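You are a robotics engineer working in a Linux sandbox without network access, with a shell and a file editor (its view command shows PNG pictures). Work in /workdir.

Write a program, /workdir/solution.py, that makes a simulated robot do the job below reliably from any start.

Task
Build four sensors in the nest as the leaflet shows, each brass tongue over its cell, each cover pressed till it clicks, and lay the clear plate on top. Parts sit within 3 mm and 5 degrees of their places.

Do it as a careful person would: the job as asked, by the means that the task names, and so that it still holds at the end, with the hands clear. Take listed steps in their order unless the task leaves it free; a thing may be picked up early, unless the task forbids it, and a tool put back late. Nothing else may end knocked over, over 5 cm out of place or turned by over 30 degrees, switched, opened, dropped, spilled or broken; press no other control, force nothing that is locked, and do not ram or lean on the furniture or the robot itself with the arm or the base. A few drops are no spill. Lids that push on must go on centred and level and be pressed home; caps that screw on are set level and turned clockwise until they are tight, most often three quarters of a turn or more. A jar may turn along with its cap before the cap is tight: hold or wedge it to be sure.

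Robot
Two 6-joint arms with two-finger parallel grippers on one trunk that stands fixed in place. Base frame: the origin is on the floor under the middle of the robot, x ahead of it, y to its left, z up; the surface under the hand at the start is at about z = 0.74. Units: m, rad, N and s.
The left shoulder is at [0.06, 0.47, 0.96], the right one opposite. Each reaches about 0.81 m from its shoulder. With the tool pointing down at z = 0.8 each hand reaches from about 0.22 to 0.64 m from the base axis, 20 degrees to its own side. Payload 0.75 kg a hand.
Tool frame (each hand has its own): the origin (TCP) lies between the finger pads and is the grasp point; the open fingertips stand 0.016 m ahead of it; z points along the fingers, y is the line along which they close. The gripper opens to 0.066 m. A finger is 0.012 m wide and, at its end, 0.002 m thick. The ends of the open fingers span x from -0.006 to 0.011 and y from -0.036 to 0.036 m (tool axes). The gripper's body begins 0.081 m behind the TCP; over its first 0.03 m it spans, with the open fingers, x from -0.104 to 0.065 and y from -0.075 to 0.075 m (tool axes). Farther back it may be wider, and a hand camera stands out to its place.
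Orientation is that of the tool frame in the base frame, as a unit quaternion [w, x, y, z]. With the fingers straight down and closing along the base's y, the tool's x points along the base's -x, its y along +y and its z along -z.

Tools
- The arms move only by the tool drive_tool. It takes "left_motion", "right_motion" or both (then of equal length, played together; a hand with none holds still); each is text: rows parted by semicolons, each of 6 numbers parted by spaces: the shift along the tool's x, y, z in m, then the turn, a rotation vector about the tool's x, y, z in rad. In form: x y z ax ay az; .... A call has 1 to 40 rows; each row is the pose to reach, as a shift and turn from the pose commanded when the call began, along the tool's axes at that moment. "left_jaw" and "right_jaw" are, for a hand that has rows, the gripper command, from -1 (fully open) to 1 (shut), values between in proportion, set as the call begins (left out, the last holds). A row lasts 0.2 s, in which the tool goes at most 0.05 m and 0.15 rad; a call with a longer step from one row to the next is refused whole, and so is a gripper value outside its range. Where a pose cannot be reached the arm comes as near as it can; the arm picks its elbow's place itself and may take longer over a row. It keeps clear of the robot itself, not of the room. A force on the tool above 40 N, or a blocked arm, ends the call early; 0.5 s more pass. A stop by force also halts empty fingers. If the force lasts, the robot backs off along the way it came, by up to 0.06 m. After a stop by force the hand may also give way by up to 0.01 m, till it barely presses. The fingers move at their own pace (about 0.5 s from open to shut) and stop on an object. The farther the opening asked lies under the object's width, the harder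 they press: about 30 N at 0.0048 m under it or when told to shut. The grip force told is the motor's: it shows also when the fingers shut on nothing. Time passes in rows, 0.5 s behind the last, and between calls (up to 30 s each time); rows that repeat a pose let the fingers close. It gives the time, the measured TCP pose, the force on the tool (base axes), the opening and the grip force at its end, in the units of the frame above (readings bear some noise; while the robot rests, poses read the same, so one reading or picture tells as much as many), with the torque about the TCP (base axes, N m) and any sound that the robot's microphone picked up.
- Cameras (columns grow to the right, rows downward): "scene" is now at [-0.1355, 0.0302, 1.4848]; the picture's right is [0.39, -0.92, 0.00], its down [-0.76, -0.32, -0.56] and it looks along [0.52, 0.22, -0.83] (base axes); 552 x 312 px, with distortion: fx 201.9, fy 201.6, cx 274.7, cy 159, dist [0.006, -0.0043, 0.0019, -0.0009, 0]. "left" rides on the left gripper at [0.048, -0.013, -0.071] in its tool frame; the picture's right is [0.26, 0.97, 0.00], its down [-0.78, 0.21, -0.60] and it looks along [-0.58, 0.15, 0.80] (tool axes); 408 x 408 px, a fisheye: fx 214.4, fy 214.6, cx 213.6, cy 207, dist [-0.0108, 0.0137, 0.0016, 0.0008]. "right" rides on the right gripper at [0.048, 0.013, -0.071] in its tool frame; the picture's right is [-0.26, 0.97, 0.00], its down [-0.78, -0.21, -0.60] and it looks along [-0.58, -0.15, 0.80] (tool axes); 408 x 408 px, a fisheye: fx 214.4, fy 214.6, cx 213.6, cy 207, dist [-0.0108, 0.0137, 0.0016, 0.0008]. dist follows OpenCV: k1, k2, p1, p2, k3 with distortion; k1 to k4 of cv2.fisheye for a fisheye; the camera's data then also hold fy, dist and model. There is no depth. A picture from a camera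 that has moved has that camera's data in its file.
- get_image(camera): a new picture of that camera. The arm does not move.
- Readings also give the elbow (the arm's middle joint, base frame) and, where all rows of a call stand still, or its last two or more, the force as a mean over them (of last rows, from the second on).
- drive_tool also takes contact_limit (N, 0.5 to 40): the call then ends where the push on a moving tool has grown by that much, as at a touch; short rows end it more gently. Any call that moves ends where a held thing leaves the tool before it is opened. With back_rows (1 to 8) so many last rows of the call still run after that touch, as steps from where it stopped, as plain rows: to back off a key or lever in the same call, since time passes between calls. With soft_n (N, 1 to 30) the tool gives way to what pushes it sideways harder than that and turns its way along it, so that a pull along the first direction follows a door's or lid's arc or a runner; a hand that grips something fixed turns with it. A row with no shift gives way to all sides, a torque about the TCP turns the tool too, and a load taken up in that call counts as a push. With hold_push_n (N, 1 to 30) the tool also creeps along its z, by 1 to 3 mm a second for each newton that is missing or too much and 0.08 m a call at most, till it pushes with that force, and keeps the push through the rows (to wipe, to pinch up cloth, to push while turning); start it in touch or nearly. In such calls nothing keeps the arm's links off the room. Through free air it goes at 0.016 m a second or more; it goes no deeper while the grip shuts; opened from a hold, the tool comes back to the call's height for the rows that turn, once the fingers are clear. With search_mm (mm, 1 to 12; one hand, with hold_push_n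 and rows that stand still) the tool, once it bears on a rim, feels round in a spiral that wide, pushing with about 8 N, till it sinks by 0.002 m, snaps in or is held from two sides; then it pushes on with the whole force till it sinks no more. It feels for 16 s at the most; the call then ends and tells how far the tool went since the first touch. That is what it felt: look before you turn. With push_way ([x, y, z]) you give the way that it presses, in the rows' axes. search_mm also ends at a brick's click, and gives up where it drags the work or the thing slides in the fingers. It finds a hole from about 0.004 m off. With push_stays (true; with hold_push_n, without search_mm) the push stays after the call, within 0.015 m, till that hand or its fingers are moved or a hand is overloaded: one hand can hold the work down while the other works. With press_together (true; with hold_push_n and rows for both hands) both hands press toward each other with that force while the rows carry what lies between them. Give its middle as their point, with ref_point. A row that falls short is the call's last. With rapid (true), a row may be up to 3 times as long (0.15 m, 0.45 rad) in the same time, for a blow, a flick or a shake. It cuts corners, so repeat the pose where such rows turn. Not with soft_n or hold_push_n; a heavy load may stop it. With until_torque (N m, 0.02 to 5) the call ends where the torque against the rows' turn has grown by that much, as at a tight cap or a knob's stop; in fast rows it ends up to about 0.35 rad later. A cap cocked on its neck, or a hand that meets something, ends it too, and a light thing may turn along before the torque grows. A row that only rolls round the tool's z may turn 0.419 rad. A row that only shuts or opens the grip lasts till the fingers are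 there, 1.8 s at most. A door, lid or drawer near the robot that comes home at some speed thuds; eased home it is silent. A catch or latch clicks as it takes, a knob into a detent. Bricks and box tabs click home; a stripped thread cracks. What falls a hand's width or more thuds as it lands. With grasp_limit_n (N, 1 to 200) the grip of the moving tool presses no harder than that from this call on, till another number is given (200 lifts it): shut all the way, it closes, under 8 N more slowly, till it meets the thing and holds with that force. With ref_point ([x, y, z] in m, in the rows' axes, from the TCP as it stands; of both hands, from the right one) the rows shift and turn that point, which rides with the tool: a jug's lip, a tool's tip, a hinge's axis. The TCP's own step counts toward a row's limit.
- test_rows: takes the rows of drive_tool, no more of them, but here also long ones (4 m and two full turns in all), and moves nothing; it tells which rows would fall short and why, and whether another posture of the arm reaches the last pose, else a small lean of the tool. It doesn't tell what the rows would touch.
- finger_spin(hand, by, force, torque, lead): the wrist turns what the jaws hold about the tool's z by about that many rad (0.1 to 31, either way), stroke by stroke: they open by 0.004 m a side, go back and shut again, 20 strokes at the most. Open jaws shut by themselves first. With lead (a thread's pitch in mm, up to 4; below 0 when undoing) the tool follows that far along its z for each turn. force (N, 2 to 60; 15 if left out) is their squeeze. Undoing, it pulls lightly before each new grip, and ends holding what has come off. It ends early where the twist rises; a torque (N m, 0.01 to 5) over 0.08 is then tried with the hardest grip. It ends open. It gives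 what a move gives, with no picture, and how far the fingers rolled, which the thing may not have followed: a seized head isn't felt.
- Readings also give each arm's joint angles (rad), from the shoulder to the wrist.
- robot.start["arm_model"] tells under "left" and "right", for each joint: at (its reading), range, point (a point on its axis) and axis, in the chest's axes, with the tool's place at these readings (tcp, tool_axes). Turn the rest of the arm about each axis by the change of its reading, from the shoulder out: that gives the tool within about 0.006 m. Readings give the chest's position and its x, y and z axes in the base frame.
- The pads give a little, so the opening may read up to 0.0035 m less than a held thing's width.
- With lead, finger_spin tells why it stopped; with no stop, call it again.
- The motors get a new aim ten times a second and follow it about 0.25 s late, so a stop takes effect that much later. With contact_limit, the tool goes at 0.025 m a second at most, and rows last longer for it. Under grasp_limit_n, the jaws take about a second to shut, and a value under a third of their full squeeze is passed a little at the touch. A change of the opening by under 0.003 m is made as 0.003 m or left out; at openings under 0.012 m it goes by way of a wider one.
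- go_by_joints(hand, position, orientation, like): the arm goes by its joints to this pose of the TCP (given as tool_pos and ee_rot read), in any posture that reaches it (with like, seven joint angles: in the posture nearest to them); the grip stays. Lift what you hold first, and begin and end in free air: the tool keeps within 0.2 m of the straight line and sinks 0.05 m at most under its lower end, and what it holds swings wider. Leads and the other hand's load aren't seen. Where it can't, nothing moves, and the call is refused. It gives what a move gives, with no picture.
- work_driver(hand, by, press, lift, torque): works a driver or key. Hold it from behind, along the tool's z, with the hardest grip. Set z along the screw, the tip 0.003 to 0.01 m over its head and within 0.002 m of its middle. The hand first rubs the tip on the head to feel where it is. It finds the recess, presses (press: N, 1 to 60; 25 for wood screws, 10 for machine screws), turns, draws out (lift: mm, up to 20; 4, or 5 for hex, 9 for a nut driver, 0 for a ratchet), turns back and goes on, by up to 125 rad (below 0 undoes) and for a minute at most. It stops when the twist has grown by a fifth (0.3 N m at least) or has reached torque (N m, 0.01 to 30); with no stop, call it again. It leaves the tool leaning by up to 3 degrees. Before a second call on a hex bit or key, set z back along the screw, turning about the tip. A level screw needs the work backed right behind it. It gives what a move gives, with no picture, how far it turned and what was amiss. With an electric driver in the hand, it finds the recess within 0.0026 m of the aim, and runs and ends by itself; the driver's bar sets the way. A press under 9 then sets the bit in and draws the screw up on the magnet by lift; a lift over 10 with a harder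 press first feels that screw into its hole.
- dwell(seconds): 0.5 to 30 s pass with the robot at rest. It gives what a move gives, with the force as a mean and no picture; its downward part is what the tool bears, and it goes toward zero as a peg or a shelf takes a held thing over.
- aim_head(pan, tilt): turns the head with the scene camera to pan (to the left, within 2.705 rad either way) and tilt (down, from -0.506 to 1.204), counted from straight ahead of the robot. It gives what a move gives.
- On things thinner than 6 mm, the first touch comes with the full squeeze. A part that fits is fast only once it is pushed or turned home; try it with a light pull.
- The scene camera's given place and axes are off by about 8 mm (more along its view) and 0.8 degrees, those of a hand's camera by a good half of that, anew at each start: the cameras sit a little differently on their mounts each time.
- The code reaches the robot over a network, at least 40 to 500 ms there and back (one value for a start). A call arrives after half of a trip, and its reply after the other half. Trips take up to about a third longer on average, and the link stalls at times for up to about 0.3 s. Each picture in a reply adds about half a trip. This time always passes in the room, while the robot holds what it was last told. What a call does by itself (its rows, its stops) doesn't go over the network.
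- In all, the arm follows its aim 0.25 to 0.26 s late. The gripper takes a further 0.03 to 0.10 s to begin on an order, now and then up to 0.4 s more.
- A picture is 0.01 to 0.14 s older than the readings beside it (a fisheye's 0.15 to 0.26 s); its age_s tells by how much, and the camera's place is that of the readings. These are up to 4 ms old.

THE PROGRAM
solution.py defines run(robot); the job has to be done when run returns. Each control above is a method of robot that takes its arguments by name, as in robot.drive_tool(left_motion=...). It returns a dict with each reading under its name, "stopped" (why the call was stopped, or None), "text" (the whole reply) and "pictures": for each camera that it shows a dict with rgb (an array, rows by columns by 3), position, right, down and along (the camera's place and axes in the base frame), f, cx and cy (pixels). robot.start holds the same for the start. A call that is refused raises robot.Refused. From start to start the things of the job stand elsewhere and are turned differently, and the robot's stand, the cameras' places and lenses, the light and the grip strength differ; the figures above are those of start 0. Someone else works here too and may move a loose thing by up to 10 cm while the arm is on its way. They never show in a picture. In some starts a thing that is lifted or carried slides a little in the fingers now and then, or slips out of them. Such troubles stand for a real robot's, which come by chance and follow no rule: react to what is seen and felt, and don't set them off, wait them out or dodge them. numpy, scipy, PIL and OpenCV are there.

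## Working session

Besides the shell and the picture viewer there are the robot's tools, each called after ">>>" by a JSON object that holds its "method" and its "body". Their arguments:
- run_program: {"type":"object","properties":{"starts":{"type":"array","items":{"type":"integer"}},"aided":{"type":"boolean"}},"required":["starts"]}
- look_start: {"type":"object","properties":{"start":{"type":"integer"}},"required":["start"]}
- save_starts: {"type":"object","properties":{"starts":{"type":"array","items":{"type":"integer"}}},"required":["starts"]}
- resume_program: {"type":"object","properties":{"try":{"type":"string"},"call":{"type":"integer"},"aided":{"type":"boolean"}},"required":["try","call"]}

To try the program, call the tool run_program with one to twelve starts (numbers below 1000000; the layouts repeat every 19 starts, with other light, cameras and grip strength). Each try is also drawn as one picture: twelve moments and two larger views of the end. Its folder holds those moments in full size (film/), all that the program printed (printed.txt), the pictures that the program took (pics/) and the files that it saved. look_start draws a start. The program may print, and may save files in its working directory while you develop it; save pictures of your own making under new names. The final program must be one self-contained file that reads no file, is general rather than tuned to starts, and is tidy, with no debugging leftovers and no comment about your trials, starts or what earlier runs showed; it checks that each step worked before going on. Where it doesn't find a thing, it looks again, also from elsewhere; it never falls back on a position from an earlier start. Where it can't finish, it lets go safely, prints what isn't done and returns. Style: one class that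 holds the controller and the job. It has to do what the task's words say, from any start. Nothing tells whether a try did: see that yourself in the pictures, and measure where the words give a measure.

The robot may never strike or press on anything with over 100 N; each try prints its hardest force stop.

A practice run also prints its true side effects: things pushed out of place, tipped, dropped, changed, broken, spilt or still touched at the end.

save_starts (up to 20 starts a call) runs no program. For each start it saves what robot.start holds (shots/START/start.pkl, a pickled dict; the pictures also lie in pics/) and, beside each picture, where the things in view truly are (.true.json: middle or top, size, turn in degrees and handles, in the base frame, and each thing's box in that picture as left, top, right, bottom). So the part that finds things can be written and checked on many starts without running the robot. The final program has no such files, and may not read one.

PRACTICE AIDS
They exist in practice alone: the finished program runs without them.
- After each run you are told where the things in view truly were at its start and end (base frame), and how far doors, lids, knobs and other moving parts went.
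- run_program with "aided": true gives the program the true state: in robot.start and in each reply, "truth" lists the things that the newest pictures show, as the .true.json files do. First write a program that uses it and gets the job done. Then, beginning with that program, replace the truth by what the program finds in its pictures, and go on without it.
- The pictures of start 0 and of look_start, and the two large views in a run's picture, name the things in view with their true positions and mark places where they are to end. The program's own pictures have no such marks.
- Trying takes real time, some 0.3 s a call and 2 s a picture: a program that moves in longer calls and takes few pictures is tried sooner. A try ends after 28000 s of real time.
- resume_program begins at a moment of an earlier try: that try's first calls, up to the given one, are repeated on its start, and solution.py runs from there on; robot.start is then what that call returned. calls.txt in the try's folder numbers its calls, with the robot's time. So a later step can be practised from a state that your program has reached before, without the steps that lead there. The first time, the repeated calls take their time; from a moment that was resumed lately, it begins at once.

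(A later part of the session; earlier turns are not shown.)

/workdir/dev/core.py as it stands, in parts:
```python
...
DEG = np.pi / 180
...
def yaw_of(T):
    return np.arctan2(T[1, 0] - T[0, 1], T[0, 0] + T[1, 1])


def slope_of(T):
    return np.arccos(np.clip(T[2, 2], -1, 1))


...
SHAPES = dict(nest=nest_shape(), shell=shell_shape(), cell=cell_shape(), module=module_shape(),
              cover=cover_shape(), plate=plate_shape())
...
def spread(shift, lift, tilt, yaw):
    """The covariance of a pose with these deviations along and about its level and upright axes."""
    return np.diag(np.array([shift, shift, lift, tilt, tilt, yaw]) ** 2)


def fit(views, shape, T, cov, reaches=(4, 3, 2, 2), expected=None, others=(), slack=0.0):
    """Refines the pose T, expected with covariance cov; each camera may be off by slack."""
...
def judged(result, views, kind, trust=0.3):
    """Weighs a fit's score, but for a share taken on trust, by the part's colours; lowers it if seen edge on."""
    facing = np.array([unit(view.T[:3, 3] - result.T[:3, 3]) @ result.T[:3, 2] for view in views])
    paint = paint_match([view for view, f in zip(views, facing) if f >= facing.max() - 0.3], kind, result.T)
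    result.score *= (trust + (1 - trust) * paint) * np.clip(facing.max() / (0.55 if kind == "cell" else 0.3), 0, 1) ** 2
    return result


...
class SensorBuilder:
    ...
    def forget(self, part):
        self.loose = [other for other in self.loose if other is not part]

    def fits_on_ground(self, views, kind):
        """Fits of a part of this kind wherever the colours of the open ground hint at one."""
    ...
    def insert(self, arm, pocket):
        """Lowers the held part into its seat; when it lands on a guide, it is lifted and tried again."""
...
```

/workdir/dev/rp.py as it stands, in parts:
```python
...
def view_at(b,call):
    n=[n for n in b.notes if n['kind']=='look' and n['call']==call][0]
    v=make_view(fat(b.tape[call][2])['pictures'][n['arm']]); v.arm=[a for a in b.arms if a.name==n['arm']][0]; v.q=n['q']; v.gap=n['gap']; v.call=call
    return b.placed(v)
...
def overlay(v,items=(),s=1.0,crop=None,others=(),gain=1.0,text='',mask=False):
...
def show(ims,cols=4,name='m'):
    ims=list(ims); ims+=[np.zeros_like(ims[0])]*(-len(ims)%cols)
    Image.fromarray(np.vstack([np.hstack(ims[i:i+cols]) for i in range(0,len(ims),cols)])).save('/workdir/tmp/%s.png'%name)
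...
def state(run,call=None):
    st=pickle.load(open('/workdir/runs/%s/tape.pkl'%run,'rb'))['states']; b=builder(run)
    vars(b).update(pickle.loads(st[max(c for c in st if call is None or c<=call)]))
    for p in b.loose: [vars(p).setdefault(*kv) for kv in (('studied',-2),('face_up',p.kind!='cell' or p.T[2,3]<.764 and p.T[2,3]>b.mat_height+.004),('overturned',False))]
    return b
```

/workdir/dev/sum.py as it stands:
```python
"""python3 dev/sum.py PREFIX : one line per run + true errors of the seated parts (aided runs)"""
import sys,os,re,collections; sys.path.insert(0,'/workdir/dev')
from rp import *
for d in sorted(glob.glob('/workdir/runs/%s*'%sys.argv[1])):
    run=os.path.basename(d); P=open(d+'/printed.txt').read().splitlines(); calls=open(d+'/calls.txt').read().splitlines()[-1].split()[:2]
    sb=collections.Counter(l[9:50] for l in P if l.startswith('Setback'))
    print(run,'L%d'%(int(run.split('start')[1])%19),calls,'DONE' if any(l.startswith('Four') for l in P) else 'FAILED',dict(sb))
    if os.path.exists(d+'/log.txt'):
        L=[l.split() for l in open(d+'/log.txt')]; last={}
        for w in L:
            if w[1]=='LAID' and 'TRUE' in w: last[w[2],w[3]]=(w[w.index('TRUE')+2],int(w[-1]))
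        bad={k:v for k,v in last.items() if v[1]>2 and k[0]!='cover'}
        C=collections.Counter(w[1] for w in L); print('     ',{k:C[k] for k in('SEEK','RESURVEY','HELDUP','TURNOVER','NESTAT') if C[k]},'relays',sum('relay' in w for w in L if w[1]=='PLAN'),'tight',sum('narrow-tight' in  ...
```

>>> {"method": "run_program", "body": {"starts": [79,82,86,89,84,78,91,94,76,81], "aided": true}}

```text
start 79: the program ran to its end; ended at 1564 s after 804 calls; force stops 0; side effects: none; picture: runs/034_start79/film.png
truly, at the start (base frame, m): sensor nest middle [0.465, 0.04, 0.779], turned -90.0 degrees; sensor shell middle [0.331, 0.251, 0.763], turned -94.0 degrees; button cell middle [0.44, -0.135, 0.761], turned -90.0 degrees; radio module middle [0.542, -0.107, 0.755], turned 7.0 degrees; sensor shell middle [0.333, 0.35, 0.763], turned -171.0 degrees; button cell middle [0.44, -0.193, 0.761], turned -90.0 degrees; radio module middle [0.298, 0.097, 0.755], turned 138.0 degrees; sensor shell middle [0.465, 0.246, 0.763], turned -88.0 degrees; button cell middle [0.44, -0.251, 0.761], turned -90.0 degrees; radio module middle [0.342, -0.358, 0.755], turned -9.0 degrees; sensor shell middle [0.465, 0.357, 0.763], turned -85.0 degrees; button cell middle [0.44, -0.309, 0.761], turned -90.0 degrees; radio module middle [0.469, -0.368, 0.75], turned 23.0 degrees; weight plate middle [0.575, 0.31, 0.776], turned -90.0 degrees; snap cover middle [0.313, -0.031, 0.757], turned 176.0 degrees; snap cover middle [0.515, -0.275, 0.757], turned -90.0 degrees
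truly, at the end (base frame, m): sensor nest middle [0.465, 0.04, 0.779], turned -90.0 degrees; sensor shell middle [0.411, -0.007, 0.777], turned 90.0 degrees; sensor shell middle [0.411, 0.088, 0.777], turned 90.0 degrees; sensor shell middle [0.518, -0.006, 0.777], turned -90.0 degrees; sensor shell middle [0.518, 0.087, 0.777], turned -90.0 degrees; weight plate middle [0.464, 0.041, 0.803], turned 90.0 degrees; snap cover middle [0.431, 0.088, 0.779], turned 90.0 degrees; snap cover middle [0.432, -0.007, 0.779], turned -90.0 degrees; snap cover middle [0.497, 0.087, 0.779], turned -90.0 degrees; snap cover middle [0.498, -0.006, 0.779], turned -90.0 degrees
Setback: the grip on a module missed.
Four sensors are built and the plate lies on top.
real 1409 s cpu 187

start 82: the program ran to its end; ended at 1738 s after 848 calls; force stops 0; side effects: none; picture: runs/034_start82/film.png
truly, at the start (base frame, m): sensor nest middle [0.515, 0.04, 0.779], turned -90.0 degrees; sensor shell middle [0.396, 0.238, 0.763], turned -72.0 degrees; button cell middle [0.49, -0.135, 0.761], turned -90.0 degrees; radio module middle [0.349, -0.316, 0.755], turned -38.0 degrees; sensor shell middle [0.376, 0.434, 0.766], turned -170.0 degrees; button cell middle [0.49, -0.193, 0.761], turned -90.0 degrees; radio module middle [0.355, 0.13, 0.755], turned 7.0 degrees; sensor shell middle [0.515, 0.246, 0.763], turned -88.0 degrees; button cell middle [0.49, -0.251, 0.761], turned -90.0 degrees; radio module middle [0.378, -0.209, 0.755], turned -115.0 degrees; sensor shell middle [0.515, 0.406, 0.763], turned -137.0 degrees; button cell middle [0.49, -0.309, 0.761], turned -90.0 degrees; radio module middle [0.441, -0.291, 0.755], turned 31.0 degrees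; weight plate middle [0.625, 0.31, 0.776], turned -90.0 degrees; snap cover middle [0.555, -0.134, 0.757], turned -54.0 degrees; snap cover middle [0.565, -0.275, 0.757], turned -90.0 degrees
truly, at the end (base frame, m): sensor nest middle [0.494, 0.068, 0.779], turned -97.0 degrees; sensor shell middle [0.437, 0.028, 0.777], turned 83.0 degrees; sensor shell middle [0.543, 0.015, 0.777], turned -97.0 degrees; sensor shell middle [0.553, 0.108, 0.777], turned -97.0 degrees; sensor shell middle [0.447, 0.12, 0.777], turned 83.0 degrees; weight plate middle [0.494, 0.068, 0.803], turned -97.0 degrees; snap cover middle [0.533, 0.11, 0.779], turned -96.0 degrees; snap cover middle [0.457, 0.025, 0.779], turned 83.0 degrees; snap cover middle [0.468, 0.117, 0.779], turned -97.0 degrees; snap cover middle [0.522, 0.018, 0.779], turned -97.0 degrees
Setback: a module is not where it was.
Four sensors are built and the plate lies on top.
real 1432 s cpu 184

start 86: the program ran to its end; ended at 1487 s after 749 calls; force stops 0; side effects: none; picture: runs/034_start86/film.png
truly, at the start (base frame, m): sensor nest middle [0.515, -0.11, 0.779], turned -90.0 degrees; sensor shell middle [0.41, 0.094, 0.763], turned -94.0 degrees; button cell middle [0.49, -0.285, 0.761], turned -90.0 degrees; radio module middle [0.39, 0.016, 0.755], turned -134.0 degrees; sensor shell middle [0.41, 0.205, 0.763], turned -91.0 degrees; button cell middle [0.49, -0.343, 0.761], turned -90.0 degrees; radio module middle [0.368, -0.056, 0.755], turned -60.0 degrees; sensor shell middle [0.515, 0.096, 0.763], turned -88.0 degrees; button cell middle [0.49, -0.401, 0.761], turned -90.0 degrees; radio module middle [0.636, -0.221, 0.755], turned -169.0 degrees; sensor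 shell middle [0.513, 0.226, 0.763], turned 33.0 degrees; button cell middle [0.49, -0.459, 0.761], turned -90.0 degrees; radio module middle [0.413, -0.486, 0.755], turned -136.0 degrees; weight plate middle [0.625, 0.16, 0.776], turned -90.0 degrees; snap cover middle [0.565, -0.315, 0.757], turned -90.0 degrees; snap cover middle [0.565, -0.425, 0.757], turned -90.0 degrees
truly, at the end (base frame, m): sensor nest middle [0.515, -0.11, 0.779], turned -90.0 degrees; sensor shell middle [0.568, -0.158, 0.777], turned -90.0 degrees; sensor shell middle [0.461, -0.064, 0.777], turned 90.0 degrees; sensor shell middle [0.462, -0.157, 0.777], turned 90.0 degrees; sensor shell middle [0.569, -0.063, 0.777], turned -90.0 degrees; weight plate middle [0.514, -0.109, 0.803], turned -90.0 degrees; snap cover middle [0.548, -0.063, 0.779], turned 90.0 degrees; snap cover middle [0.547, -0.158, 0.779], turned 90.0 degrees; snap cover middle [0.483, -0.157, 0.779], turned -90.0 degrees; snap cover middle [0.481, -0.064, 0.779], turned -90.0 degrees
Setback: a module is not where it was.
Setback: a cell is not where it was.
Setback: the module's seat is out of this grip's reach.
Four sensors are built and the plate lies on top.
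real 1320 s cpu 176

start 89: the program ran to its end; ended at 1227 s after 666 calls; force stops 0; side effects: none; picture: runs/034_start89/film.png
truly, at the start (base frame, m): sensor nest middle [0.46, -0.121, 0.779], turned -90.0 degrees; sensor shell middle [0.343, 0.052, 0.763], turned 100.0 degrees; button cell middle [0.436, -0.296, 0.761], turned -90.0 degrees; radio module middle [0.59, -0.106, 0.755], turned -35.0 degrees; sensor shell middle [0.331, 0.295, 0.759], turned 64.0 degrees; button cell middle [0.436, -0.354, 0.761], turned -90.0 degrees; radio module middle [0.334, -0.379, 0.755], turned -92.0 degrees; sensor shell middle [0.459, 0.085, 0.763], turned -88.0 degrees; button cell middle [0.436, -0.412, 0.761], turned -90.0 degrees; radio module middle [0.33, -0.083, 0.755], turned -170.0 degrees; sensor shell middle [0.445, 0.199, 0.763], turned 89.0 degrees; button cell middle [0.437, -0.47, 0.761], turned -90.0 degrees; radio module middle [0.306, -0.513, 0.755], turned -22.0 degrees; weight plate middle [0.568, 0.15, 0.776], turned -90.0 degrees; snap cover middle [0.511, -0.326, 0.757], turned -90.0 degrees; snap cover middle [0.511, -0.436, 0.757], turned -90.0 degrees
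truly, at the end (base frame, m): sensor nest middle [0.46, -0.121, 0.779], turned -90.0 degrees; sensor shell middle [0.513, -0.168, 0.777], turned -90.0 degrees; sensor shell middle [0.513, -0.074, 0.777], turned -90.0 degrees; sensor shell middle [0.406, -0.169, 0.777], turned 90.0 degrees; sensor shell middle [0.405, -0.075, 0.777], turned 90.0 degrees; weight plate middle [0.46, -0.122, 0.803], turned -90.0 degrees; snap cover middle [0.492, -0.074, 0.779], turned -90.0 degrees; snap cover middle [0.426, -0.075, 0.779], turned -90.0 degrees; snap cover middle [0.492, -0.169, 0.779], turned -90.0 degrees; snap cover middle [0.426, -0.168, 0.779], turned -89.0 degrees
Four sensors are built and the plate lies on top.
real 1171 s cpu 170

start 84: the program ran to its end; ended at 1808 s after 887 calls; force stops 0; side effects: none; picture: runs/034_start84/film.png
truly, at the start (base frame, m): sensor nest middle [0.515, -0.01, 0.779], turned -90.0 degrees; sensor shell middle [0.41, 0.194, 0.763], turned -94.0 degrees; button cell middle [0.49, -0.185, 0.761], turned -90.0 degrees; radio module middle [0.647, -0.101, 0.755], turned -23.0 degrees; sensor shell middle [0.42, 0.304, 0.763], turned 7.0 degrees; button cell middle [0.49, -0.243, 0.761], turned -90.0 degrees; radio module middle [0.433, -0.264, 0.755], turned -4.0 degrees; sensor shell middle [0.515, 0.196, 0.763], turned -88.0 degrees; button cell middle [0.49, -0.301, 0.761], turned -90.0 degrees; radio module middle [0.404, -0.418, 0.749], turned 32.0 degrees; sensor shell middle [0.515, 0.307, 0.763], turned -85.0 degrees; button cell middle [0.49, -0.359, 0.761], turned -90.0 degrees; radio module middle [0.362, -0.296, 0.755], turned 155.0 degrees; weight plate middle [0.625, 0.26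, 0.776], turned -90.0 degrees; snap cover middle [0.505, -0.419, 0.754], turned 3.0 degrees; snap cover middle [0.544, -0.337, 0.757], turned -110.0 degrees
truly, at the end (base frame, m): sensor nest middle [0.485, 0.01, 0.778], turned -92.0 degrees; sensor shell middle [0.429, -0.036, 0.776], turned 88.0 degrees; sensor shell middle [0.434, 0.059, 0.776], turned 88.0 degrees; sensor shell middle [0.536, -0.04, 0.776], turned -92.0 degrees; sensor shell middle [0.54, 0.055, 0.776], turned -92.0 degrees; weight plate middle [0.484, 0.009, 0.802], turned -92.0 degrees; snap cover middle [0.454, 0.058, 0.779], turned 88.0 degrees; snap cover middle [0.449, -0.037, 0.779], turned -92.0 degrees; snap cover middle [0.515, -0.039, 0.779], turned -92.0 degrees; snap cover middle [0.519, 0.056, 0.779], turned -92.0 degrees
Four sensors are built and the plate lies on top.
real 1525 s cpu 223

start 78: the program ran to its end; ended at 1173 s after 629 calls; force stops 0; side effects: none; picture: runs/034_start78/film.png
truly, at the start (base frame, m): sensor nest middle [0.423, -0.016, 0.779], turned -90.0 degrees; sensor shell middle [0.313, 0.193, 0.763], turned -104.0 degrees; button cell middle [0.398, -0.191, 0.761], turned -90.0 degrees; radio module middle [0.327, -0.319, 0.755], turned -123.0 degrees; sensor shell middle [0.323, 0.336, 0.763], turned -108.0 degrees; button cell middle [0.398, -0.249, 0.761], turned -90.0 degrees; radio module middle [0.369, -0.421, 0.755], turned 46.0 degrees; sensor shell middle [0.419, 0.178, 0.763], turned 157.0 degrees; button cell middle [0.398, -0.307, 0.761], turned -90.0 degrees; radio module middle [0.282, -0.005, 0.755], turned 93.0 degrees; sensor shell middle [0.422, 0.301, 0.763], turned -85.0 degrees; button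 cell middle [0.398, -0.365, 0.761], turned -90.0 degrees; radio module middle [0.278, -0.375, 0.755], turned 152.0 degrees; weight plate middle [0.532, 0.254, 0.776], turned -90.0 degrees; snap cover middle [0.473, -0.221, 0.757], turned -90.0 degrees; snap cover middle [0.473, -0.331, 0.757], turned -90.0 degrees
truly, at the end (base frame, m): sensor nest middle [0.422, -0.016, 0.779], turned -90.0 degrees; sensor shell middle [0.369, -0.063, 0.777], turned 90.0 degrees; sensor shell middle [0.475, -0.063, 0.777], turned -90.0 degrees; sensor shell middle [0.369, 0.03, 0.777], turned 90.0 degrees; sensor shell middle [0.476, 0.032, 0.777], turned -90.0 degrees; weight plate middle [0.422, -0.015, 0.803], turned 90.0 degrees; snap cover middle [0.389, 0.031, 0.779], turned -90.0 degrees; snap cover middle [0.455, 0.032, 0.779], turned 90.0 degrees; snap cover middle [0.455, -0.063, 0.779], turned -90.0 degrees; snap cover middle [0.389, -0.063, 0.779], turned -90.0 degrees
Setback: a module is not where it was.
Four sensors are built and the plate lies on top.
real 1174 s cpu 160

start 91: the program ran to its end; ended at 1698 s after 912 calls; force stops 0; side effects: none; picture: runs/034_start91/film.png
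truly, at the start (base frame, m): sensor nest middle [0.462, -0.037, 0.779], turned -91.0 degrees; sensor shell middle [0.362, 0.168, 0.763], turned -95.0 degrees; button cell middle [0.433, -0.212, 0.761], turned -91.0 degrees; radio module middle [0.588, -0.225, 0.755], turned -96.0 degrees; sensor shell middle [0.479, 0.298, 0.763], turned -180.0 degrees; button cell middle [0.432, -0.27, 0.761], turned -91.0 degrees; radio module middle [0.343, -0.169, 0.755], turned -95.0 degrees; sensor shell middle [0.483, 0.177, 0.763], turned -176.0 degrees; button cell middle [0.431, -0.328, 0.761], turned -91.0 degrees; radio module middle [0.317, -0.349, 0.755], turned -140.0 degrees; sensor shell middle [0.312, 0.078, 0.763], turned 180.0 degrees; button cell middle [0.43, -0.386, 0.761], turned -91.0 degrees; radio module middle [0.302, -0.399, 0.755], turned 11.0 degrees; weight plate middle [0.578, 0.23, 0.776], turned -91.0 degrees; snap cover middle [0.508, -0.243, 0.757], turned -91.0 degrees; snap cover middle [0.505, -0.353, 0.757], turned -91.0 degrees
truly, at the end (base frame, m): sensor nest middle [0.463, -0.037, 0.779], turned -91.0 degrees; sensor shell middle [0.411, 0.012, 0.777], turned 89.0 degrees; sensor shell middle [0.518, 0.01, 0.777], turned -91.0 degrees; sensor shell middle [0.409, -0.082, 0.777], turned 89.0 degrees; sensor shell middle [0.516, -0.084, 0.777], turned -91.0 degrees; weight plate middle [0.462, -0.037, 0.803], turned -91.0 degrees; snap cover middle [0.43, -0.082, 0.779], turned -91.0 degrees; snap cover middle [0.495, -0.084, 0.779], turned -92.0 degrees; snap cover middle [0.497, 0.01, 0.779], turned -90.0 degrees; snap cover middle [0.432, 0.012, 0.779], turned 89.0 degrees
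Setback: the cover's seat is out of this grip's reach.
Four sensors are built and the plate lies on top.
real 1553 s cpu 210

start 94: the program ran to its end; ended at 1463 s after 717 calls; force stops 0; side effects: none; picture: runs/034_start94/film.png
truly, at the start (base frame, m): sensor nest middle [0.438, -0.066, 0.779], turned 95.0 degrees; sensor shell middle [0.36, 0.144, 0.763], turned -94.0 degrees; button cell middle [0.44, -0.235, 0.761], turned -90.0 degrees; radio module middle [0.3, -0.114, 0.755], turned -21.0 degrees; sensor shell middle [0.376, 0.366, 0.753], turned 6.0 degrees; button cell middle [0.44, -0.293, 0.761], turned -90.0 degrees; radio module middle [0.368, -0.426, 0.755], turned -86.0 degrees; sensor shell middle [0.46, 0.148, 0.763], turned 75.0 degrees; button cell middle [0.44, -0.351, 0.761], turned -90.0 degrees; radio module middle [0.532, -0.245, 0.755], turned 112.0 degrees; sensor shell middle [0.465, 0.257, 0.763], turned -85.0 degrees; button cell middle [0.44, -0.409, 0.761], turned -90.0 degrees; radio module middle [0.313, -0.284, 0.755], turned 88.0 degrees; weight plate middle [0.575, 0.21, 0.776], turned -90.0 degrees; snap cover middle [0.601, -0.169, 0.757], turned -94.0 degrees; snap cover middle [0.515, -0.375, 0.757], turned -90.0 degrees
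truly, at the end (base frame, m): sensor nest middle [0.438, -0.066, 0.779], turned 95.0 degrees; sensor shell middle [0.389, -0.118, 0.777], turned 95.0 degrees; sensor shell middle [0.495, -0.108, 0.777], turned -85.0 degrees; sensor shell middle [0.382, -0.024, 0.777], turned 95.0 degrees; sensor shell middle [0.487, -0.015, 0.777], turned -85.0 degrees; weight plate middle [0.439, -0.065, 0.803], turned -85.0 degrees; snap cover middle [0.475, -0.11, 0.779], turned -85.0 degrees; snap cover middle [0.466, -0.017, 0.779], turned 95.0 degrees; snap cover middle [0.402, -0.022, 0.779], turned -85.0 degrees; snap cover middle [0.409, -0.116, 0.779], turned -85.0 degrees
Four sensors are built and the plate lies on top.
real 1305 s cpu 167

start 76: the program ran to its end; ended at 1421 s after 682 calls; force stops 0; side effects: none; picture: runs/034_start76/film.png
truly, at the start (base frame, m): sensor nest middle [0.457, 0.038, 0.779], turned -88.0 degrees; sensor shell middle [0.347, 0.238, 0.763], turned -92.0 degrees; button cell middle [0.437, -0.138, 0.761], turned -88.0 degrees; radio module middle [0.394, -0.13, 0.755], turned 93.0 degrees; sensor shell middle [0.322, 0.389, 0.763], turned 139.0 degrees; button cell middle [0.439, -0.196, 0.761], turned -88.0 degrees; radio module middle [0.298, 0.075, 0.755], turned -21.0 degrees; sensor shell middle [0.452, 0.243, 0.763], turned -86.0 degrees; button cell middle [0.44, -0.254, 0.761], turned -88.0 degrees; radio module middle [0.334, -0.077, 0.755], turned 4.0 degrees; sensor shell middle [0.447, 0.388, 0.763], turned 90.0 degrees; button cell middle [0.442, -0.312, 0.761], turned -88.0 degrees; radio module middle [0.461, -0.352, 0.755], turned -172.0 degrees; weight plate middle [0.56, 0.31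, 0.776], turned -88.0 degrees; snap cover middle [0.513, -0.134, 0.757], turned -48.0 degrees; snap cover middle [0.516, -0.276, 0.757], turned -88.0 degrees
truly, at the end (base frame, m): sensor nest middle [0.457, 0.037, 0.779], turned -88.0 degrees; sensor shell middle [0.405, -0.012, 0.777], turned 92.0 degrees; sensor shell middle [0.403, 0.083, 0.777], turned 92.0 degrees; sensor shell middle [0.512, -0.008, 0.777], turned -88.0 degrees; sensor shell middle [0.508, 0.086, 0.777], turned -88.0 degrees; weight plate middle [0.457, 0.038, 0.803], turned 91.0 degrees; snap cover middle [0.423, 0.084, 0.779], turned 92.0 degrees; snap cover middle [0.491, -0.008, 0.779], turned 92.0 degrees; snap cover middle [0.425, -0.011, 0.779], turned 91.0 degrees; snap cover middle [0.488, 0.086, 0.779], turned -89.0 degrees
Setback: a cover is not where it was.
Four sensors are built and the plate lies on top.
real 1280 s cpu 166

start 81: the program ran to its end; ended at 1304 s after 674 calls; force stops 0; side effects: none; picture: runs/034_start81/film.png
truly, at the start (base frame, m): sensor nest middle [0.458, 0.002, 0.779], turned -88.0 degrees; sensor shell middle [0.346, 0.201, 0.763], turned -92.0 degrees; button cell middle [0.44, -0.174, 0.761], turned -88.0 degrees; radio module middle [0.314, -0.336, 0.755], turned 8.0 degrees; sensor shell middle [0.34, 0.322, 0.763], turned 39.0 degrees; button cell middle [0.443, -0.232, 0.761], turned -88.0 degrees; radio module middle [0.578, -0.162, 0.755], turned -129.0 degrees; sensor shell middle [0.451, 0.207, 0.763], turned -86.0 degrees; button cell middle [0.445, -0.29, 0.761], turned -88.0 degrees; radio module middle [0.393, -0.339, 0.755], turned -164.0 degrees; sensor shell middle [0.457, 0.337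, 0.763], turned -177.0 degrees; button cell middle [0.448, -0.348, 0.761], turned -88.0 degrees; radio module middle [0.309, -0.224, 0.755], turned 105.0 degrees; weight plate middle [0.557, 0.276, 0.776], turned -88.0 degrees; snap cover middle [0.319, -0.031, 0.757], turned -122.0 degrees; snap cover middle [0.521, -0.311, 0.757], turned -88.0 degrees
truly, at the end (base frame, m): sensor nest middle [0.458, 0.001, 0.779], turned -88.0 degrees; sensor shell middle [0.407, -0.048, 0.777], turned 92.0 degrees; sensor shell middle [0.513, -0.043, 0.777], turned -88.0 degrees; sensor shell middle [0.509, 0.051, 0.777], turned -88.0 degrees; sensor shell middle [0.403, 0.047, 0.777], turned 92.0 degrees; weight plate middle [0.457, 0.002, 0.803], turned 92.0 degrees; snap cover middle [0.427, -0.047, 0.779], turned -88.0 degrees; snap cover middle [0.493, -0.044, 0.779], turned 92.0 degrees; snap cover middle [0.488, 0.05, 0.779], turned -87.0 degrees; snap cover middle [0.424, 0.048, 0.779], turned -88.0 degrees
Four sensors are built and the plate lies on top.
real 1223 s cpu 155
```

```bash
cd /workdir; python3 dev/sum.py 034
```

```text
034_start76 L0 ['682', '1420.8'] DONE {'a cover is not where it was.': 1}
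      {'SEEK': 1} relays 2 tight 0 tilted at end 
034_start78 L2 ['629', '1172.6'] DONE {'a module is not where it was.': 1}
      {'SEEK': 2} relays 2 tight 0 tilted at end 
034_start79 L3 ['804', '1564.4'] DONE {'the grip on a module missed.': 1}
      {'SEEK': 4, 'HELDUP': 1} relays 7 tight 0 tilted at end 
034_start81 L5 ['674', '1304.2'] DONE {}
      {} relays 1 tight 0 tilted at end 
034_start82 L6 ['848', '1737.8'] DONE {'a module is not where it was.': 1}
      {'SEEK': 2, 'NESTAT': 1} relays 6 tight 0 tilted at end 
034_start84 L8 ['887', '1807.5'] DONE {}
      {'SEEK': 7, 'NESTAT': 2} relays 7 tight 0 tilted at end 
034_start86 L10 ['749', '1486.7'] DONE {'a module is not where it was.': 1, 'a cell is not where it was.': 1, "the module's seat is out of this grip's r": 1}
      {'SEEK': 2} relays 3 tight 0 tilted at end 
034_start89 L13 ['666', '1226.8'] DONE {}
      {'SEEK': 1} relays 3 tight 0 tilted at end 
034_start91 L15 ['912', '1697.5'] DONE {"the cover's seat is out of this grip's re": 1}
      {'SEEK': 2, 'RESURVEY': 1, 'HELDUP': 1} relays 2 tight 1 tilted at end 
034_start94 L18 ['717', '1463.0'] DONE {}
      {'SEEK': 1} relays 2 tight 0 tilted at end 
```

```bash
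cd /workdir; echo == 91; grep -a -E "PLAN|MISHAP|SEEK|FOUND|HELDUP|RESURV" runs/034_start91/log.txt | awk '$1>330' | cut -c1-125 | head -42; echo == 84; grep -a -E "PLAN.*(relay|slope [1-9][0-9])|MISHAP|SEEK|HELDUP|RESURV|NESTAT" runs/034_start84/log.txt | cut -c1-125; echo == 79; grep -a -E "PLAN.*(relay|slope [1-9][0-9])|MISHAP|SEEK|HELDUP|RESURV" runs/034_start79/log.txt | cut -c1-125
```

```text
== 91
 338 PLAN cell 1 right    lean -9 cost 0.1 [ 427.5 -272.7  754.9] slope 0
 386 PLAN cell 2 right    lean -9 cost 0.2 [ 425.4 -329.4  755.2] slope 0
 434 PLAN cell 3 right    lean -29 cost 0.9 [ 423.9 -387.5  756.5] slope 0
 463 PLAN module 2 right    lean 0 cost 0.1 [ 336.7 -178.9  747.5] slope 0
 503 PLAN module 1 right    lean -14 cost 0.3 [ 304.4 -355.6  746.4] slope 0
 543 PLAN module 3 right    lean -24 cost 0.5 [ 582.8 -234.5  746.5] slope 0
 571 PLAN cover 2 right    lean 0 cost 0.3 [ 500.7 -355.2  745.6] slope 0
 627 PLAN cover 1 right    lean -9 cost 0.5 [ 571.7 -357.6  745.3] slope 0
 672 RESURVEY
 703 FOUND plate [576.4 229.6 759.2] yaw 88 slope 6
 703 FOUND cover [ 396.9 -445.4  742.4] yaw 5 slope 24
 703 PLAN cover 3 right    lean -24 cost 2.2 [ 396.9 -445.4  742.4] slope 24
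 703 SEEK cover [ 396.9 -445.4  742.4]
 711 FOUND cover [ 397.1 -446.5  743.4] yaw 5 slope 1
 711 PLAN cover 3 right    lean -24 cost 0.8 [ 397.1 -446.5  743.4] slope 1
 819 MISHAP the cover's seat is out of this grip's reach gaps [65.8 34.3]
 827 PLAN cover 3 right    lean -24 cost 0.8 [ 521.7 -261.3  748.6] slope 0
 868 PLAN plate 0 left    lean -29 cost 0.8 [576.4 229.6 759.2] slope 6
 890 HELDUP n=5 [ 3.8 -3.9  8.5  3.9 -3.9  6.0]
== 84
  53 SEEK cover [ 496.2 -423.1  741.0]
  79 NESTAT [490.8  -1.9 764.5] -98.5 moved [-17.2   9.2  -0.3]
  99 NESTAT [477.1   7.4 762.4] -92.3 moved [-13.4   9.6  -2.7]
 213 PLAN cell 0 right relay   lean -9 cost 6.4 [ 481.9 -187.8  758.4] slope 0
 282 PLAN module 0 right relay   lean -9 cost 6.8 [ 432.1 -268.0  749.8] slope 0
 511 PLAN module 1 right    lean -14 cost 2.6 [ 398.9 -414.8  748.3] slope 42
 511 SEEK module [ 398.9 -414.8  748.3]
 520 PLAN module 1 right relay rough  lean -34 cost 9.4 [ 650.6 -107.2  748.6] slope 0
 597 PLAN module 2 right relay rough  lean -9 cost 8.8 [ 403.3 -418.4  742.7] slope 31
 597 SEEK module [ 403.3 -418.4  742.7]
 606 PLAN module 2 right relay rough  lean -4 cost 9.5 [ 403.7 -420.9  741.3] slope 31
 693 PLAN cover 1 right    lean -14 cost 4.6 [ 287.1 -468.9  761.5] slope 48
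 693 SEEK cover [ 287.1 -468.9  761.5]
 702 PLAN cover 1 right    lean -14 cost 1.8 [ 496.2 -416.6  743.5] slope 24
 702 SEEK cover [ 496.2 -416.6  743.5]
 710 PLAN cover 1 right    lean -14 cost 4.6 [ 287.6 -464.9  762.4] slope 48
 710 SEEK cover [ 287.6 -464.9  762.4]
 718 PLAN cover 1 right relay rough  lean -24 cost 8.4 [ 634.1 -186.2  748.1] slope 0
 787 PLAN cover 2 right   narrow lean -19 cost 3.8 [ 498.2 -416.0  742.0] slope 25
 787 SEEK cover [ 498.2 -416.0  742.0]
 796 PLAN cover 2 right relay   lean -4 cost 7.4 [ 495.7 -418.5  744.5] slope 29
== 79
 380 PLAN cell 3 right relay   lean -9 cost 5.8 [ 432.9 -139.4  759.1] slope 0
 460 PLAN module 3 left    lean -29 cost 1.6 [287.8  98.8 745.1] slope 34
 460 SEEK module [287.8  98.8 745.1]
 469 PLAN module 1 right relay rough  lean -14 cost 8.6 [ 467.8 -366.0  745.1] slope 41
 469 SEEK module [ 467.8 -366.0  745.1]
 478 PLAN module 1 left relay rough  lean -29 cost 8.3 [288.0 100.4 740.6] slope 29
 527 PLAN module 3 right relay rough  lean -9 cost 9.6 [ 471.1 -370.9  741.9] slope 41
 527 SEEK module [ 471.1 -370.9  741.9]
 536 PLAN module 3 right relay   lean -9 cost 7.2 [ 471.0 -371.2  742.6] slope 27
 544 HELDUP n=2 [ 0.4 -4.0  5.5  0.4 -3.1  3.9]
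 549 MISHAP the grip on a module missed gaps [65.8 65.5]
 549 SEEK module [ 472.5 -376.3  738.4]
 558 PLAN module 3 right relay rough  lean -9 cost 9.7 [ 470.0 -375.5  735.8] slope 0
 698 PLAN cover 3 right relay rough  lean -24 cost 10.5 [ 606.1 -133.9  747.9] slope 0
```

```bash
cd /workdir; awk '$1>=711 && $1<=819' runs/034_start91/log.txt | grep -E "relocate|held|DOWN|HELDUP" | cut -c1-150 | head -34; awk '$1>=868' runs/034_start91/log.txt | grep -E "relocate|held|DOWN|HELDUP|LAID" | cut -c1-150
```

```text
 714 relocate cover 0.49 [-0.1  0.2  0.9 -7.1 12.9 -3.1]
 716 relocate cover 0.47 [ 0.2  0.0 -0.9 -0.8 -8.5  0.8]
 727 held cover 0.44 156 [  0.8  -0.0  -2.0  -7.8 -16.3   8.9] gap 34.7 tip [14.7 -0.2  9.7]
 729 held cover 0.47 156 [ 0.1  0.1  0.0 -1.7 -4.3  1.9] gap 34.7 tip [14.7 -0.3  9.6]
 737 held cover 0.43 156 [-0.2 -0.0  0.6  2.0 26.6  2.3] gap 34.7 tip [14.7 -0.3  9.4]
 737 DOWN? cover False xy [1.5 1.1] z [3.4 2.7 3.0 3.1]  perch 0.0
 747 held cover 0.44 156 [-0.0  0.1  0.1  7.9  3.7 -2.5] gap 34.5 tip [14.7 -0.3  9.4]
 747 DOWN? cover False xy [2.3 0.1] z [6.5 6.0 5.9 6.7]  perch 0.0
 755 held cover 0.47 157 [-0.1  0.1  0.3  4.2 19.3 -1.7] gap 34.5 tip [14.6 -0.3  9.4]
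 755 DOWN? cover False xy [0.8 0.5] z [6.1 5.1 5.5 5.7]  perch 0.0
 765 held cover 0.44 157 [-0.2  0.0  0.3  2.9 12.4  2.4] gap 34.5 tip [14.7 -0.3  9.2]
 765 DOWN? cover False xy [1.5 0.9] z [2.8 3.3 2.8 3.3]  perch 0.0
 771 held cover 0.46 157 [-0.1  0.1  0.2  6.5 14.3 -2.7] gap 34.5 tip [14.6 -0.3  9.3]
 771 DOWN? cover False xy [1.2 0.2] z [6.2 5.6 5.5 6.3]  perch 0.0
 781 held cover 0.47 157 [-0.1  0.1  0.3  4.2 12.2  0.6] gap 34.3 tip [14.6 -0.3  9.1]
 781 DOWN? cover False xy [0.6 0.8] z [5.7 5.2 5.1 5.8]  perch 0.0
 791 held cover 0.45 157 [-0.2  0.1  0.3  3.7  6.9  3.4] gap 34.3 tip [14.7 -0.4  8.9]
 791 DOWN? cover False xy [1.3 1.5] z [2.7 2.9 2.5 3.1]  perch 0.0
 797 held cover 0.46 157 [-0.1  0.1  0.3  8.4 14.5  0.8] gap 34.3 tip [14.7 -0.4  8.8]
 797 DOWN? cover False xy [0.2 0.4] z [5.9 5.7 5.3 6.2]  perch 0.0
 807 held cover 0.48 189 [-0.2 -0.0  0.1  2.9 37.9 -4.1] gap 34.3 tip [14.6 -0.3  9.3]
 807 DOWN? cover False xy [0.7 1.2] z [8.3 5.5 6.5 7.3]  perch 0.0
 813 held cover 0.48 190 [-0.1  0.0  0.1 -1.1  0.5  2.4] gap 34.3 tip [14.7 -0.4  9.2]
 813 DOWN? cover False xy [1.1 3.8] z [1.2 1.1 1.2 1.1]  perch 0.0
 819 held cover 0.43 158 [-0.2  0.1  0.5 16.7 26.9 -1.2] gap 34.3 tip [14.7 -0.4  9.1]
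 873 relocate plate 0.54 [ -0.3   1.7  -3.3 116.8  15.8  -3.2]
 875 relocate plate 0.56 [-0.1 -0.1  0.3  5.2  0.3  0.3]
 883 held plate 0.53 240 [ 0.1  0.0 -0.6  1.9  0.3 -0.4] gap 28.9 tip [-4.5 -0.0 18.4]
 885 held plate 0.55 239 [-0.0  0.1  0.0  2.9  0.0  0.3] gap 28.9 tip [-4.5 -0.0 18.3]
 890 HELDUP n=5 [ 3.8 -3.9  8.5  3.9 -3.9  6.0]
 898 held plate 0.53 240 [-0.0 -0.0 -0.1  0.2  0.7  0.2] gap 28.9 tip [-4.5 -0.0 18.4]
 898 DOWN? plate False xy [1.5 1.1] z [18.8 17.0 17.9 17.9] TRUE z 17.5..54.5 tilt 1 perch 0.0
 905 held plate 0.54 240 [  0.3  -0.0   0.1  -1.7 -11.9  -0.6] gap 28.9 tip [-4.6 -0.0 18.3]
 905 DOWN? plate True xy [1.1 0.9] z [15.8 15.8 15.9 15.7] TRUE z 15.5..51.5 tilt 1 perch 0.0
 910 LAID plate 0 views 1 score 0.60 excess 0.40 [-1.0  0.2 -0.3  8.8  0.5  0.9] TRUE z 0.5..34.5 tilt 0
```

```bash
cd /workdir; cat > tmp/t.py <<'EOF'
import sys; sys.path.insert(0,'/workdir/dev')
from rp import *
b=state('034_start91',703); part=[p for p in b.loose if p.kind=='cover'][0]; T0=part.T; b.forget(part)
V=[view_at(b,n['call']) for n in b.notes if n['kind']=='look' and 703<n['call']<=711]
print([(t['centre'],t['tilt'],t['yaw']) for t in b.tape[709][2]['truth'] if 'cover' in t['name']])
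F=sorted(b.fits_on_ground(V,'cover'),key=lambda f:-f.score)[:4]
for f in F: print('%.3f'%f.score,f.T[:3,3],slope_of(f.T)/DEG,yaw_of(f.T)/DEG)
g=judged(fit(V,SHAPES['cover'],T0,spread(.01,.006,.3,.2),(6,4,3,2,2),slack=.002),V,'cover'); print('from survey %.3f'%g.score,g.T[:3,3],slope_of(g.T)/DEG)
show([overlay(v,[],3,(T0[:3,3],52),gain=1.2) for v in V]+[overlay(v,[(SHAPES['cover'],F[0].T),(SHAPES['cover'],g.T)],3,(T0[:3,3],52),gain=1.2) for v in V],4)
EOF
python3 tmp/t.py
```

```text
[([0.429, -0.083, 0.779], 0, -91.0), ([0.495, -0.084, 0.779], 0, -92.0)]
0.515 [ 0.3971 -0.4465  0.7434] 1.001938178701033 5.037499827002497
0.503 [ 0.3977 -0.4464  0.744 ] 6.556746751638384 5.065343183141085
0.139 [ 0.6117 -0.3638  0.7657] 0.524081981042099 89.38684031356094
0.112 [ 0.5835 -0.4229  0.7418] 1.0325409701908392 -1.1209030565325326
from survey 0.614 [ 0.3974 -0.4441  0.7427] 27.176507470429534
```

View /workdir/tmp/m.png

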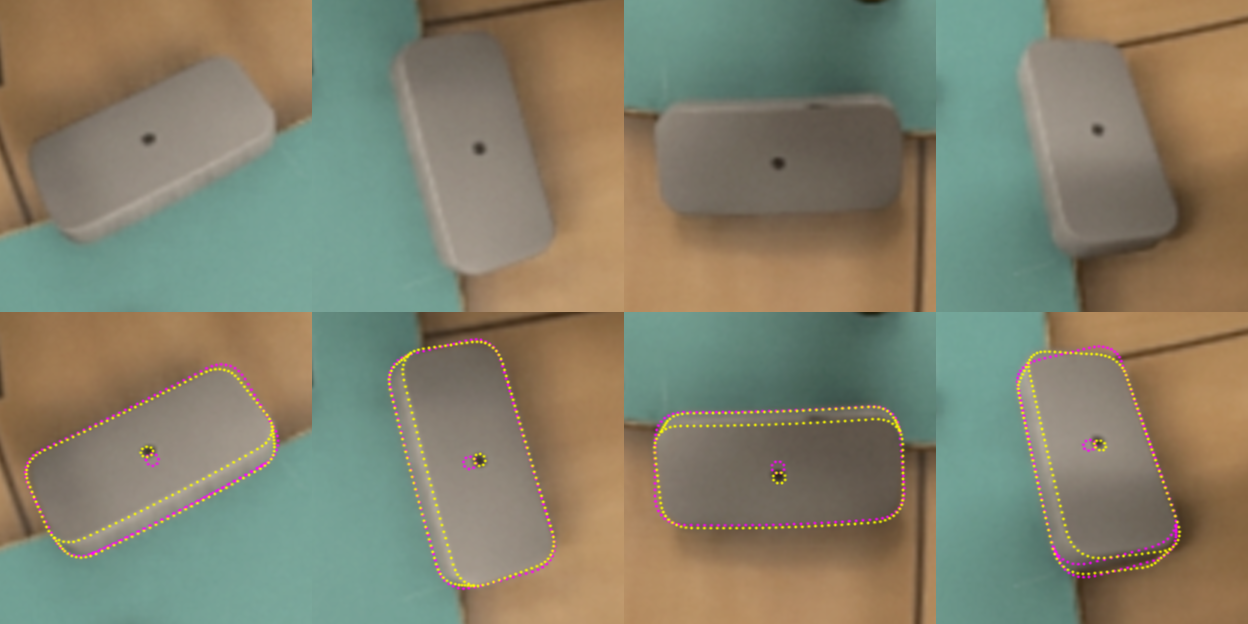

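```bash
cd /workdir; cat dev/seekdata.py dev/seekeval.py; ls -la tmp/*.pkl
```

```text
"""collects all candidate fits of all seek events -> tmp/seek_<part>.pkl"""
import sys,re,os; sys.path.insert(0,'/workdir/dev')
os.environ['OMP_NUM_THREADS']='1'
from rp import *
cv2.setNumThreads(1)
def events(run):
    L=[l.split() for l in open('/workdir/runs/%s/log.txt'%run).read().replace('[',' ').replace(']',' ').splitlines()]
    out=[]
    if run.startswith('025'):
        for k,l in enumerate(L):
            if l[1]=='PLAN': kind,pt=l[2],l[-5:-2]
            if l[1]=='DROP': kind,pt=l[2],l[3:6]
            if l[1]=='MISHAP' and ('dropped' in l or 'where' in l or 'missed' in l): L[k]=[l[0],'SEEK',kind,*pt]
    for k,l in enumerate(L):
        if l[1]=='SEEK' and k+1<len(L) and L[k+1][1]!='RESURVEY':
            found=[]
            for m in L[k+1:]:
                if m[1] in('SEEK','RESURVEY','PLAN','LAID','relocate'): break
                if m[1]=='FOUND': found.append(np.array(m[3:6],float)/1e3)
            out.append(Record(run=run,call=int(l[0]),end=int(m[0]),kind=l[2],point=np.array(l[3:6],float)/1e3,found=found))
    return out
def setup(b,states,e):
    cs=[c for c in states if c>e.call]
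    if not cs: return None
    c=min(cs); vars(b).update(pickle.loads(states[c]))
    if not hasattr(b,'posts'): b.posts=np.zeros(MAP.shape[:2],bool)
    b.loose=[p for p in b.loose if all(norm(p.T[:3,3]-f)>.001 for f in e.found)]
    calls=[n['call'] for n in b.notes if n['kind']=='look' and e.call<n['call']<=min(c,e.end)][:4]
    return [view_at(b,k) for k in calls]
if __name__=='__main__':
  runs=sorted(os.path.basename(r) for r in glob.glob('/workdir/runs/%s_*'%sys.argv[2]))[int(sys.argv[1])::2]; D=[]
  for run in runs:
    E=events(run)
    if not E: continue
    b=builder(run); states=pickle.load(open('/workdir/runs/%s/tape.pkl'%run,'rb'))['states']
    for e in E:
        V=setup(b,states,e)
        if not V or not b.count(e.kind): continue
        kind=e.kind; traits=KINDS[kind]; t0=time.time(); C=[]
        for place in blobs(V,kind,b.mat_height,b.open_ground()):
            for nm,tl in (('GL',LEVEL),('GT',TILTS)): C.append((nm,identify(V,kind,place,b.mat_height,tl)))
        t1=time.time(); point=np.r_[e.point[:2],b.mat_height]; ground=b.nest.T[2,3]+8*MM-traits.rest
        near=map_distance(map_outline(moved(b.assembly(),b.nest.T).solids))<.02
        places=ring(point[:2]+grid(*[(.05,1.8*traits.reach)]*2),ground+traits.blob[0]*MM)
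        places=sorted(places[near[map_cell(places)]],key=lambda p:norm(p-point))
        for nm,tl in (('NL',LEVEL),('NT',TILTS)):
            for place in places[:None if tl is LEVEL else 12]: C.append((nm,identify(V,kind,place,ground,tl)))
        e.C=[(nm,f.score,f.T) for nm,f in C if f.score>0]; e.views=[v.call for v in V]
        e.truth=[t for c in e.views for t in b.tape[c][2].get('truth') or [] if kind in t['name']]
        e.state=pickle.dumps({k:v for k,v in vars(b).items() if k in('nest','sensors','loose','mat','mat_height','far_edge','posts')})
        D.append(e); print(run,e.call,kind,len(e.C),'%.0f+%.0f s'%(t1-t0,time.time()-t1),flush=True)
    pickle.dump(D,open('/workdir/tmp/seek_%s%s.pkl'%(sys.argv[1],sys.argv[2]),'wb'))
import sys; sys.path.insert(0,'/workdir/dev')
from rp import *
MID={'shell':(0,.0205,.012),'module':(-.0075,0,.004),'cell':(0,0,.0025),'cover':(0,0,.006),'plate':(0,0,.017)}
def data():
    D=[e for f in sorted(glob.glob('/workdir/tmp/seek_*.pkl')) for e in pickle.load(open(f,'rb'))]
    b=builder('025_start42')
    for e in D:
        vars(b).update(pickle.loads(e.state)); yield b,e
def label(b,e):
    known=[apply(T,MID[e.kind]) for T in [p.T for p in b.loose if p.kind==e.kind]+[b.seat(e.kind,k) for k,x in enumerate(b.sensors) if e.kind in x]]
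    tr={tuple(np.round(t['centre'],2)):t for t in e.truth}.values()
    return [t for t in tr if all(norm((p-t['centre'])[:2])>.016 for p in known)]
def good(e,T,tr):
    for t in tr:
        dy=(yaw_of(T)/DEG-t['yaw']+90)%180-90
        if norm((apply(T,MID[e.kind])-t['centre'])[:2])<.017 and (e.kind=='cell' or abs(dy)<14): return abs(slope_of(T)/DEG-min(t['tilt'],180-t['tilt']))
    return None
def sunk(b,kind,T,obs):
    return next((h for h in range(0,16) if distance_between(SHAPES[kind],raised(T,h*MM),obs)>-1*MM),16)
if __name__=='__main__':
  for b,e in data():
    tr=label(b,e); obs=b.obstacles(); rows=[]
    for nm,s,T in sorted(e.C,key=lambda c:-c[1]):
        if s<.7*KINDS[e.kind].sure: break
        if any(norm(T[:3,3]-r[2][:3,3])<.004 and abs(slope_of(T)-slope_of(r[2]))<.1 for r in rows): continue
        g=good(e,T,tr); rows.append((nm,s,T,g,sunk(b,e.kind,T,obs)))
        if len(rows)>=4: break
    if e.kind!='cell' and (len(rows)==1 and rows[0][3] is not None and rows[0][3]<8 and rows[0][4]<3): continue
    if e.kind==sys.argv[1] or sys.argv[1]=='big' and e.kind!='cell': print(e.run[2]+e.run[9:],e.call,e.kind,[t['tilt'] for t in tr],' | '.join('%s %.2f %s s%d'%(nm,s,'XX' if g is None else 'ok%d'%g,k) for nm,s,T,g,k in rows))
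-rw-r--r-- 1 agent agent     2761 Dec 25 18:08 tmp/body.pkl
-rw-r--r-- 1 agent agent     1661 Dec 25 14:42 tmp/cell.pkl
-rw-r--r-- 1 agent agent     1707 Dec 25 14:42 tmp/cover.pkl
-rw-r--r-- 1 agent agent 13777775 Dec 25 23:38 tmp/faces.pkl
-rw-r--r-- 1 agent agent     1900 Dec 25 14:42 tmp/module.pkl
-rw-r--r-- 1 agent agent      293 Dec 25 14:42 tmp/off0.pkl
-rw-r--r-- 1 agent agent     1594 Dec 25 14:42 tmp/plate.pkl
-rw-r--r-- 1 agent agent   666616 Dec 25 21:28 tmp/reloc.pkl
-rw-r--r-- 1 agent agent  9972173 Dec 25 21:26 tmp/seek_0.pkl
-rw-r--r-- 1 agent agent 13249883 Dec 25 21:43 tmp/seek_0025.pkl
-rw-r--r-- 1 agent agent  8492380 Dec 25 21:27 tmp/seek_1.pkl
-rw-r--r-- 1 agent agent 10360681 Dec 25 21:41 tmp/seek_1025.pkl
-rw-r--r-- 1 agent agent     2439 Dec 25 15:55 tmp/shell.pkl
-rw-r--r-- 1 agent agent    34547 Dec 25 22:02 tmp/survey_0.pkl
-rw-r--r-- 1 agent agent    34483 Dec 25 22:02 tmp/survey_1.pkl
-rw-r--r-- 1 agent agent    68664 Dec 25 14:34 tmp/t1.pkl
```

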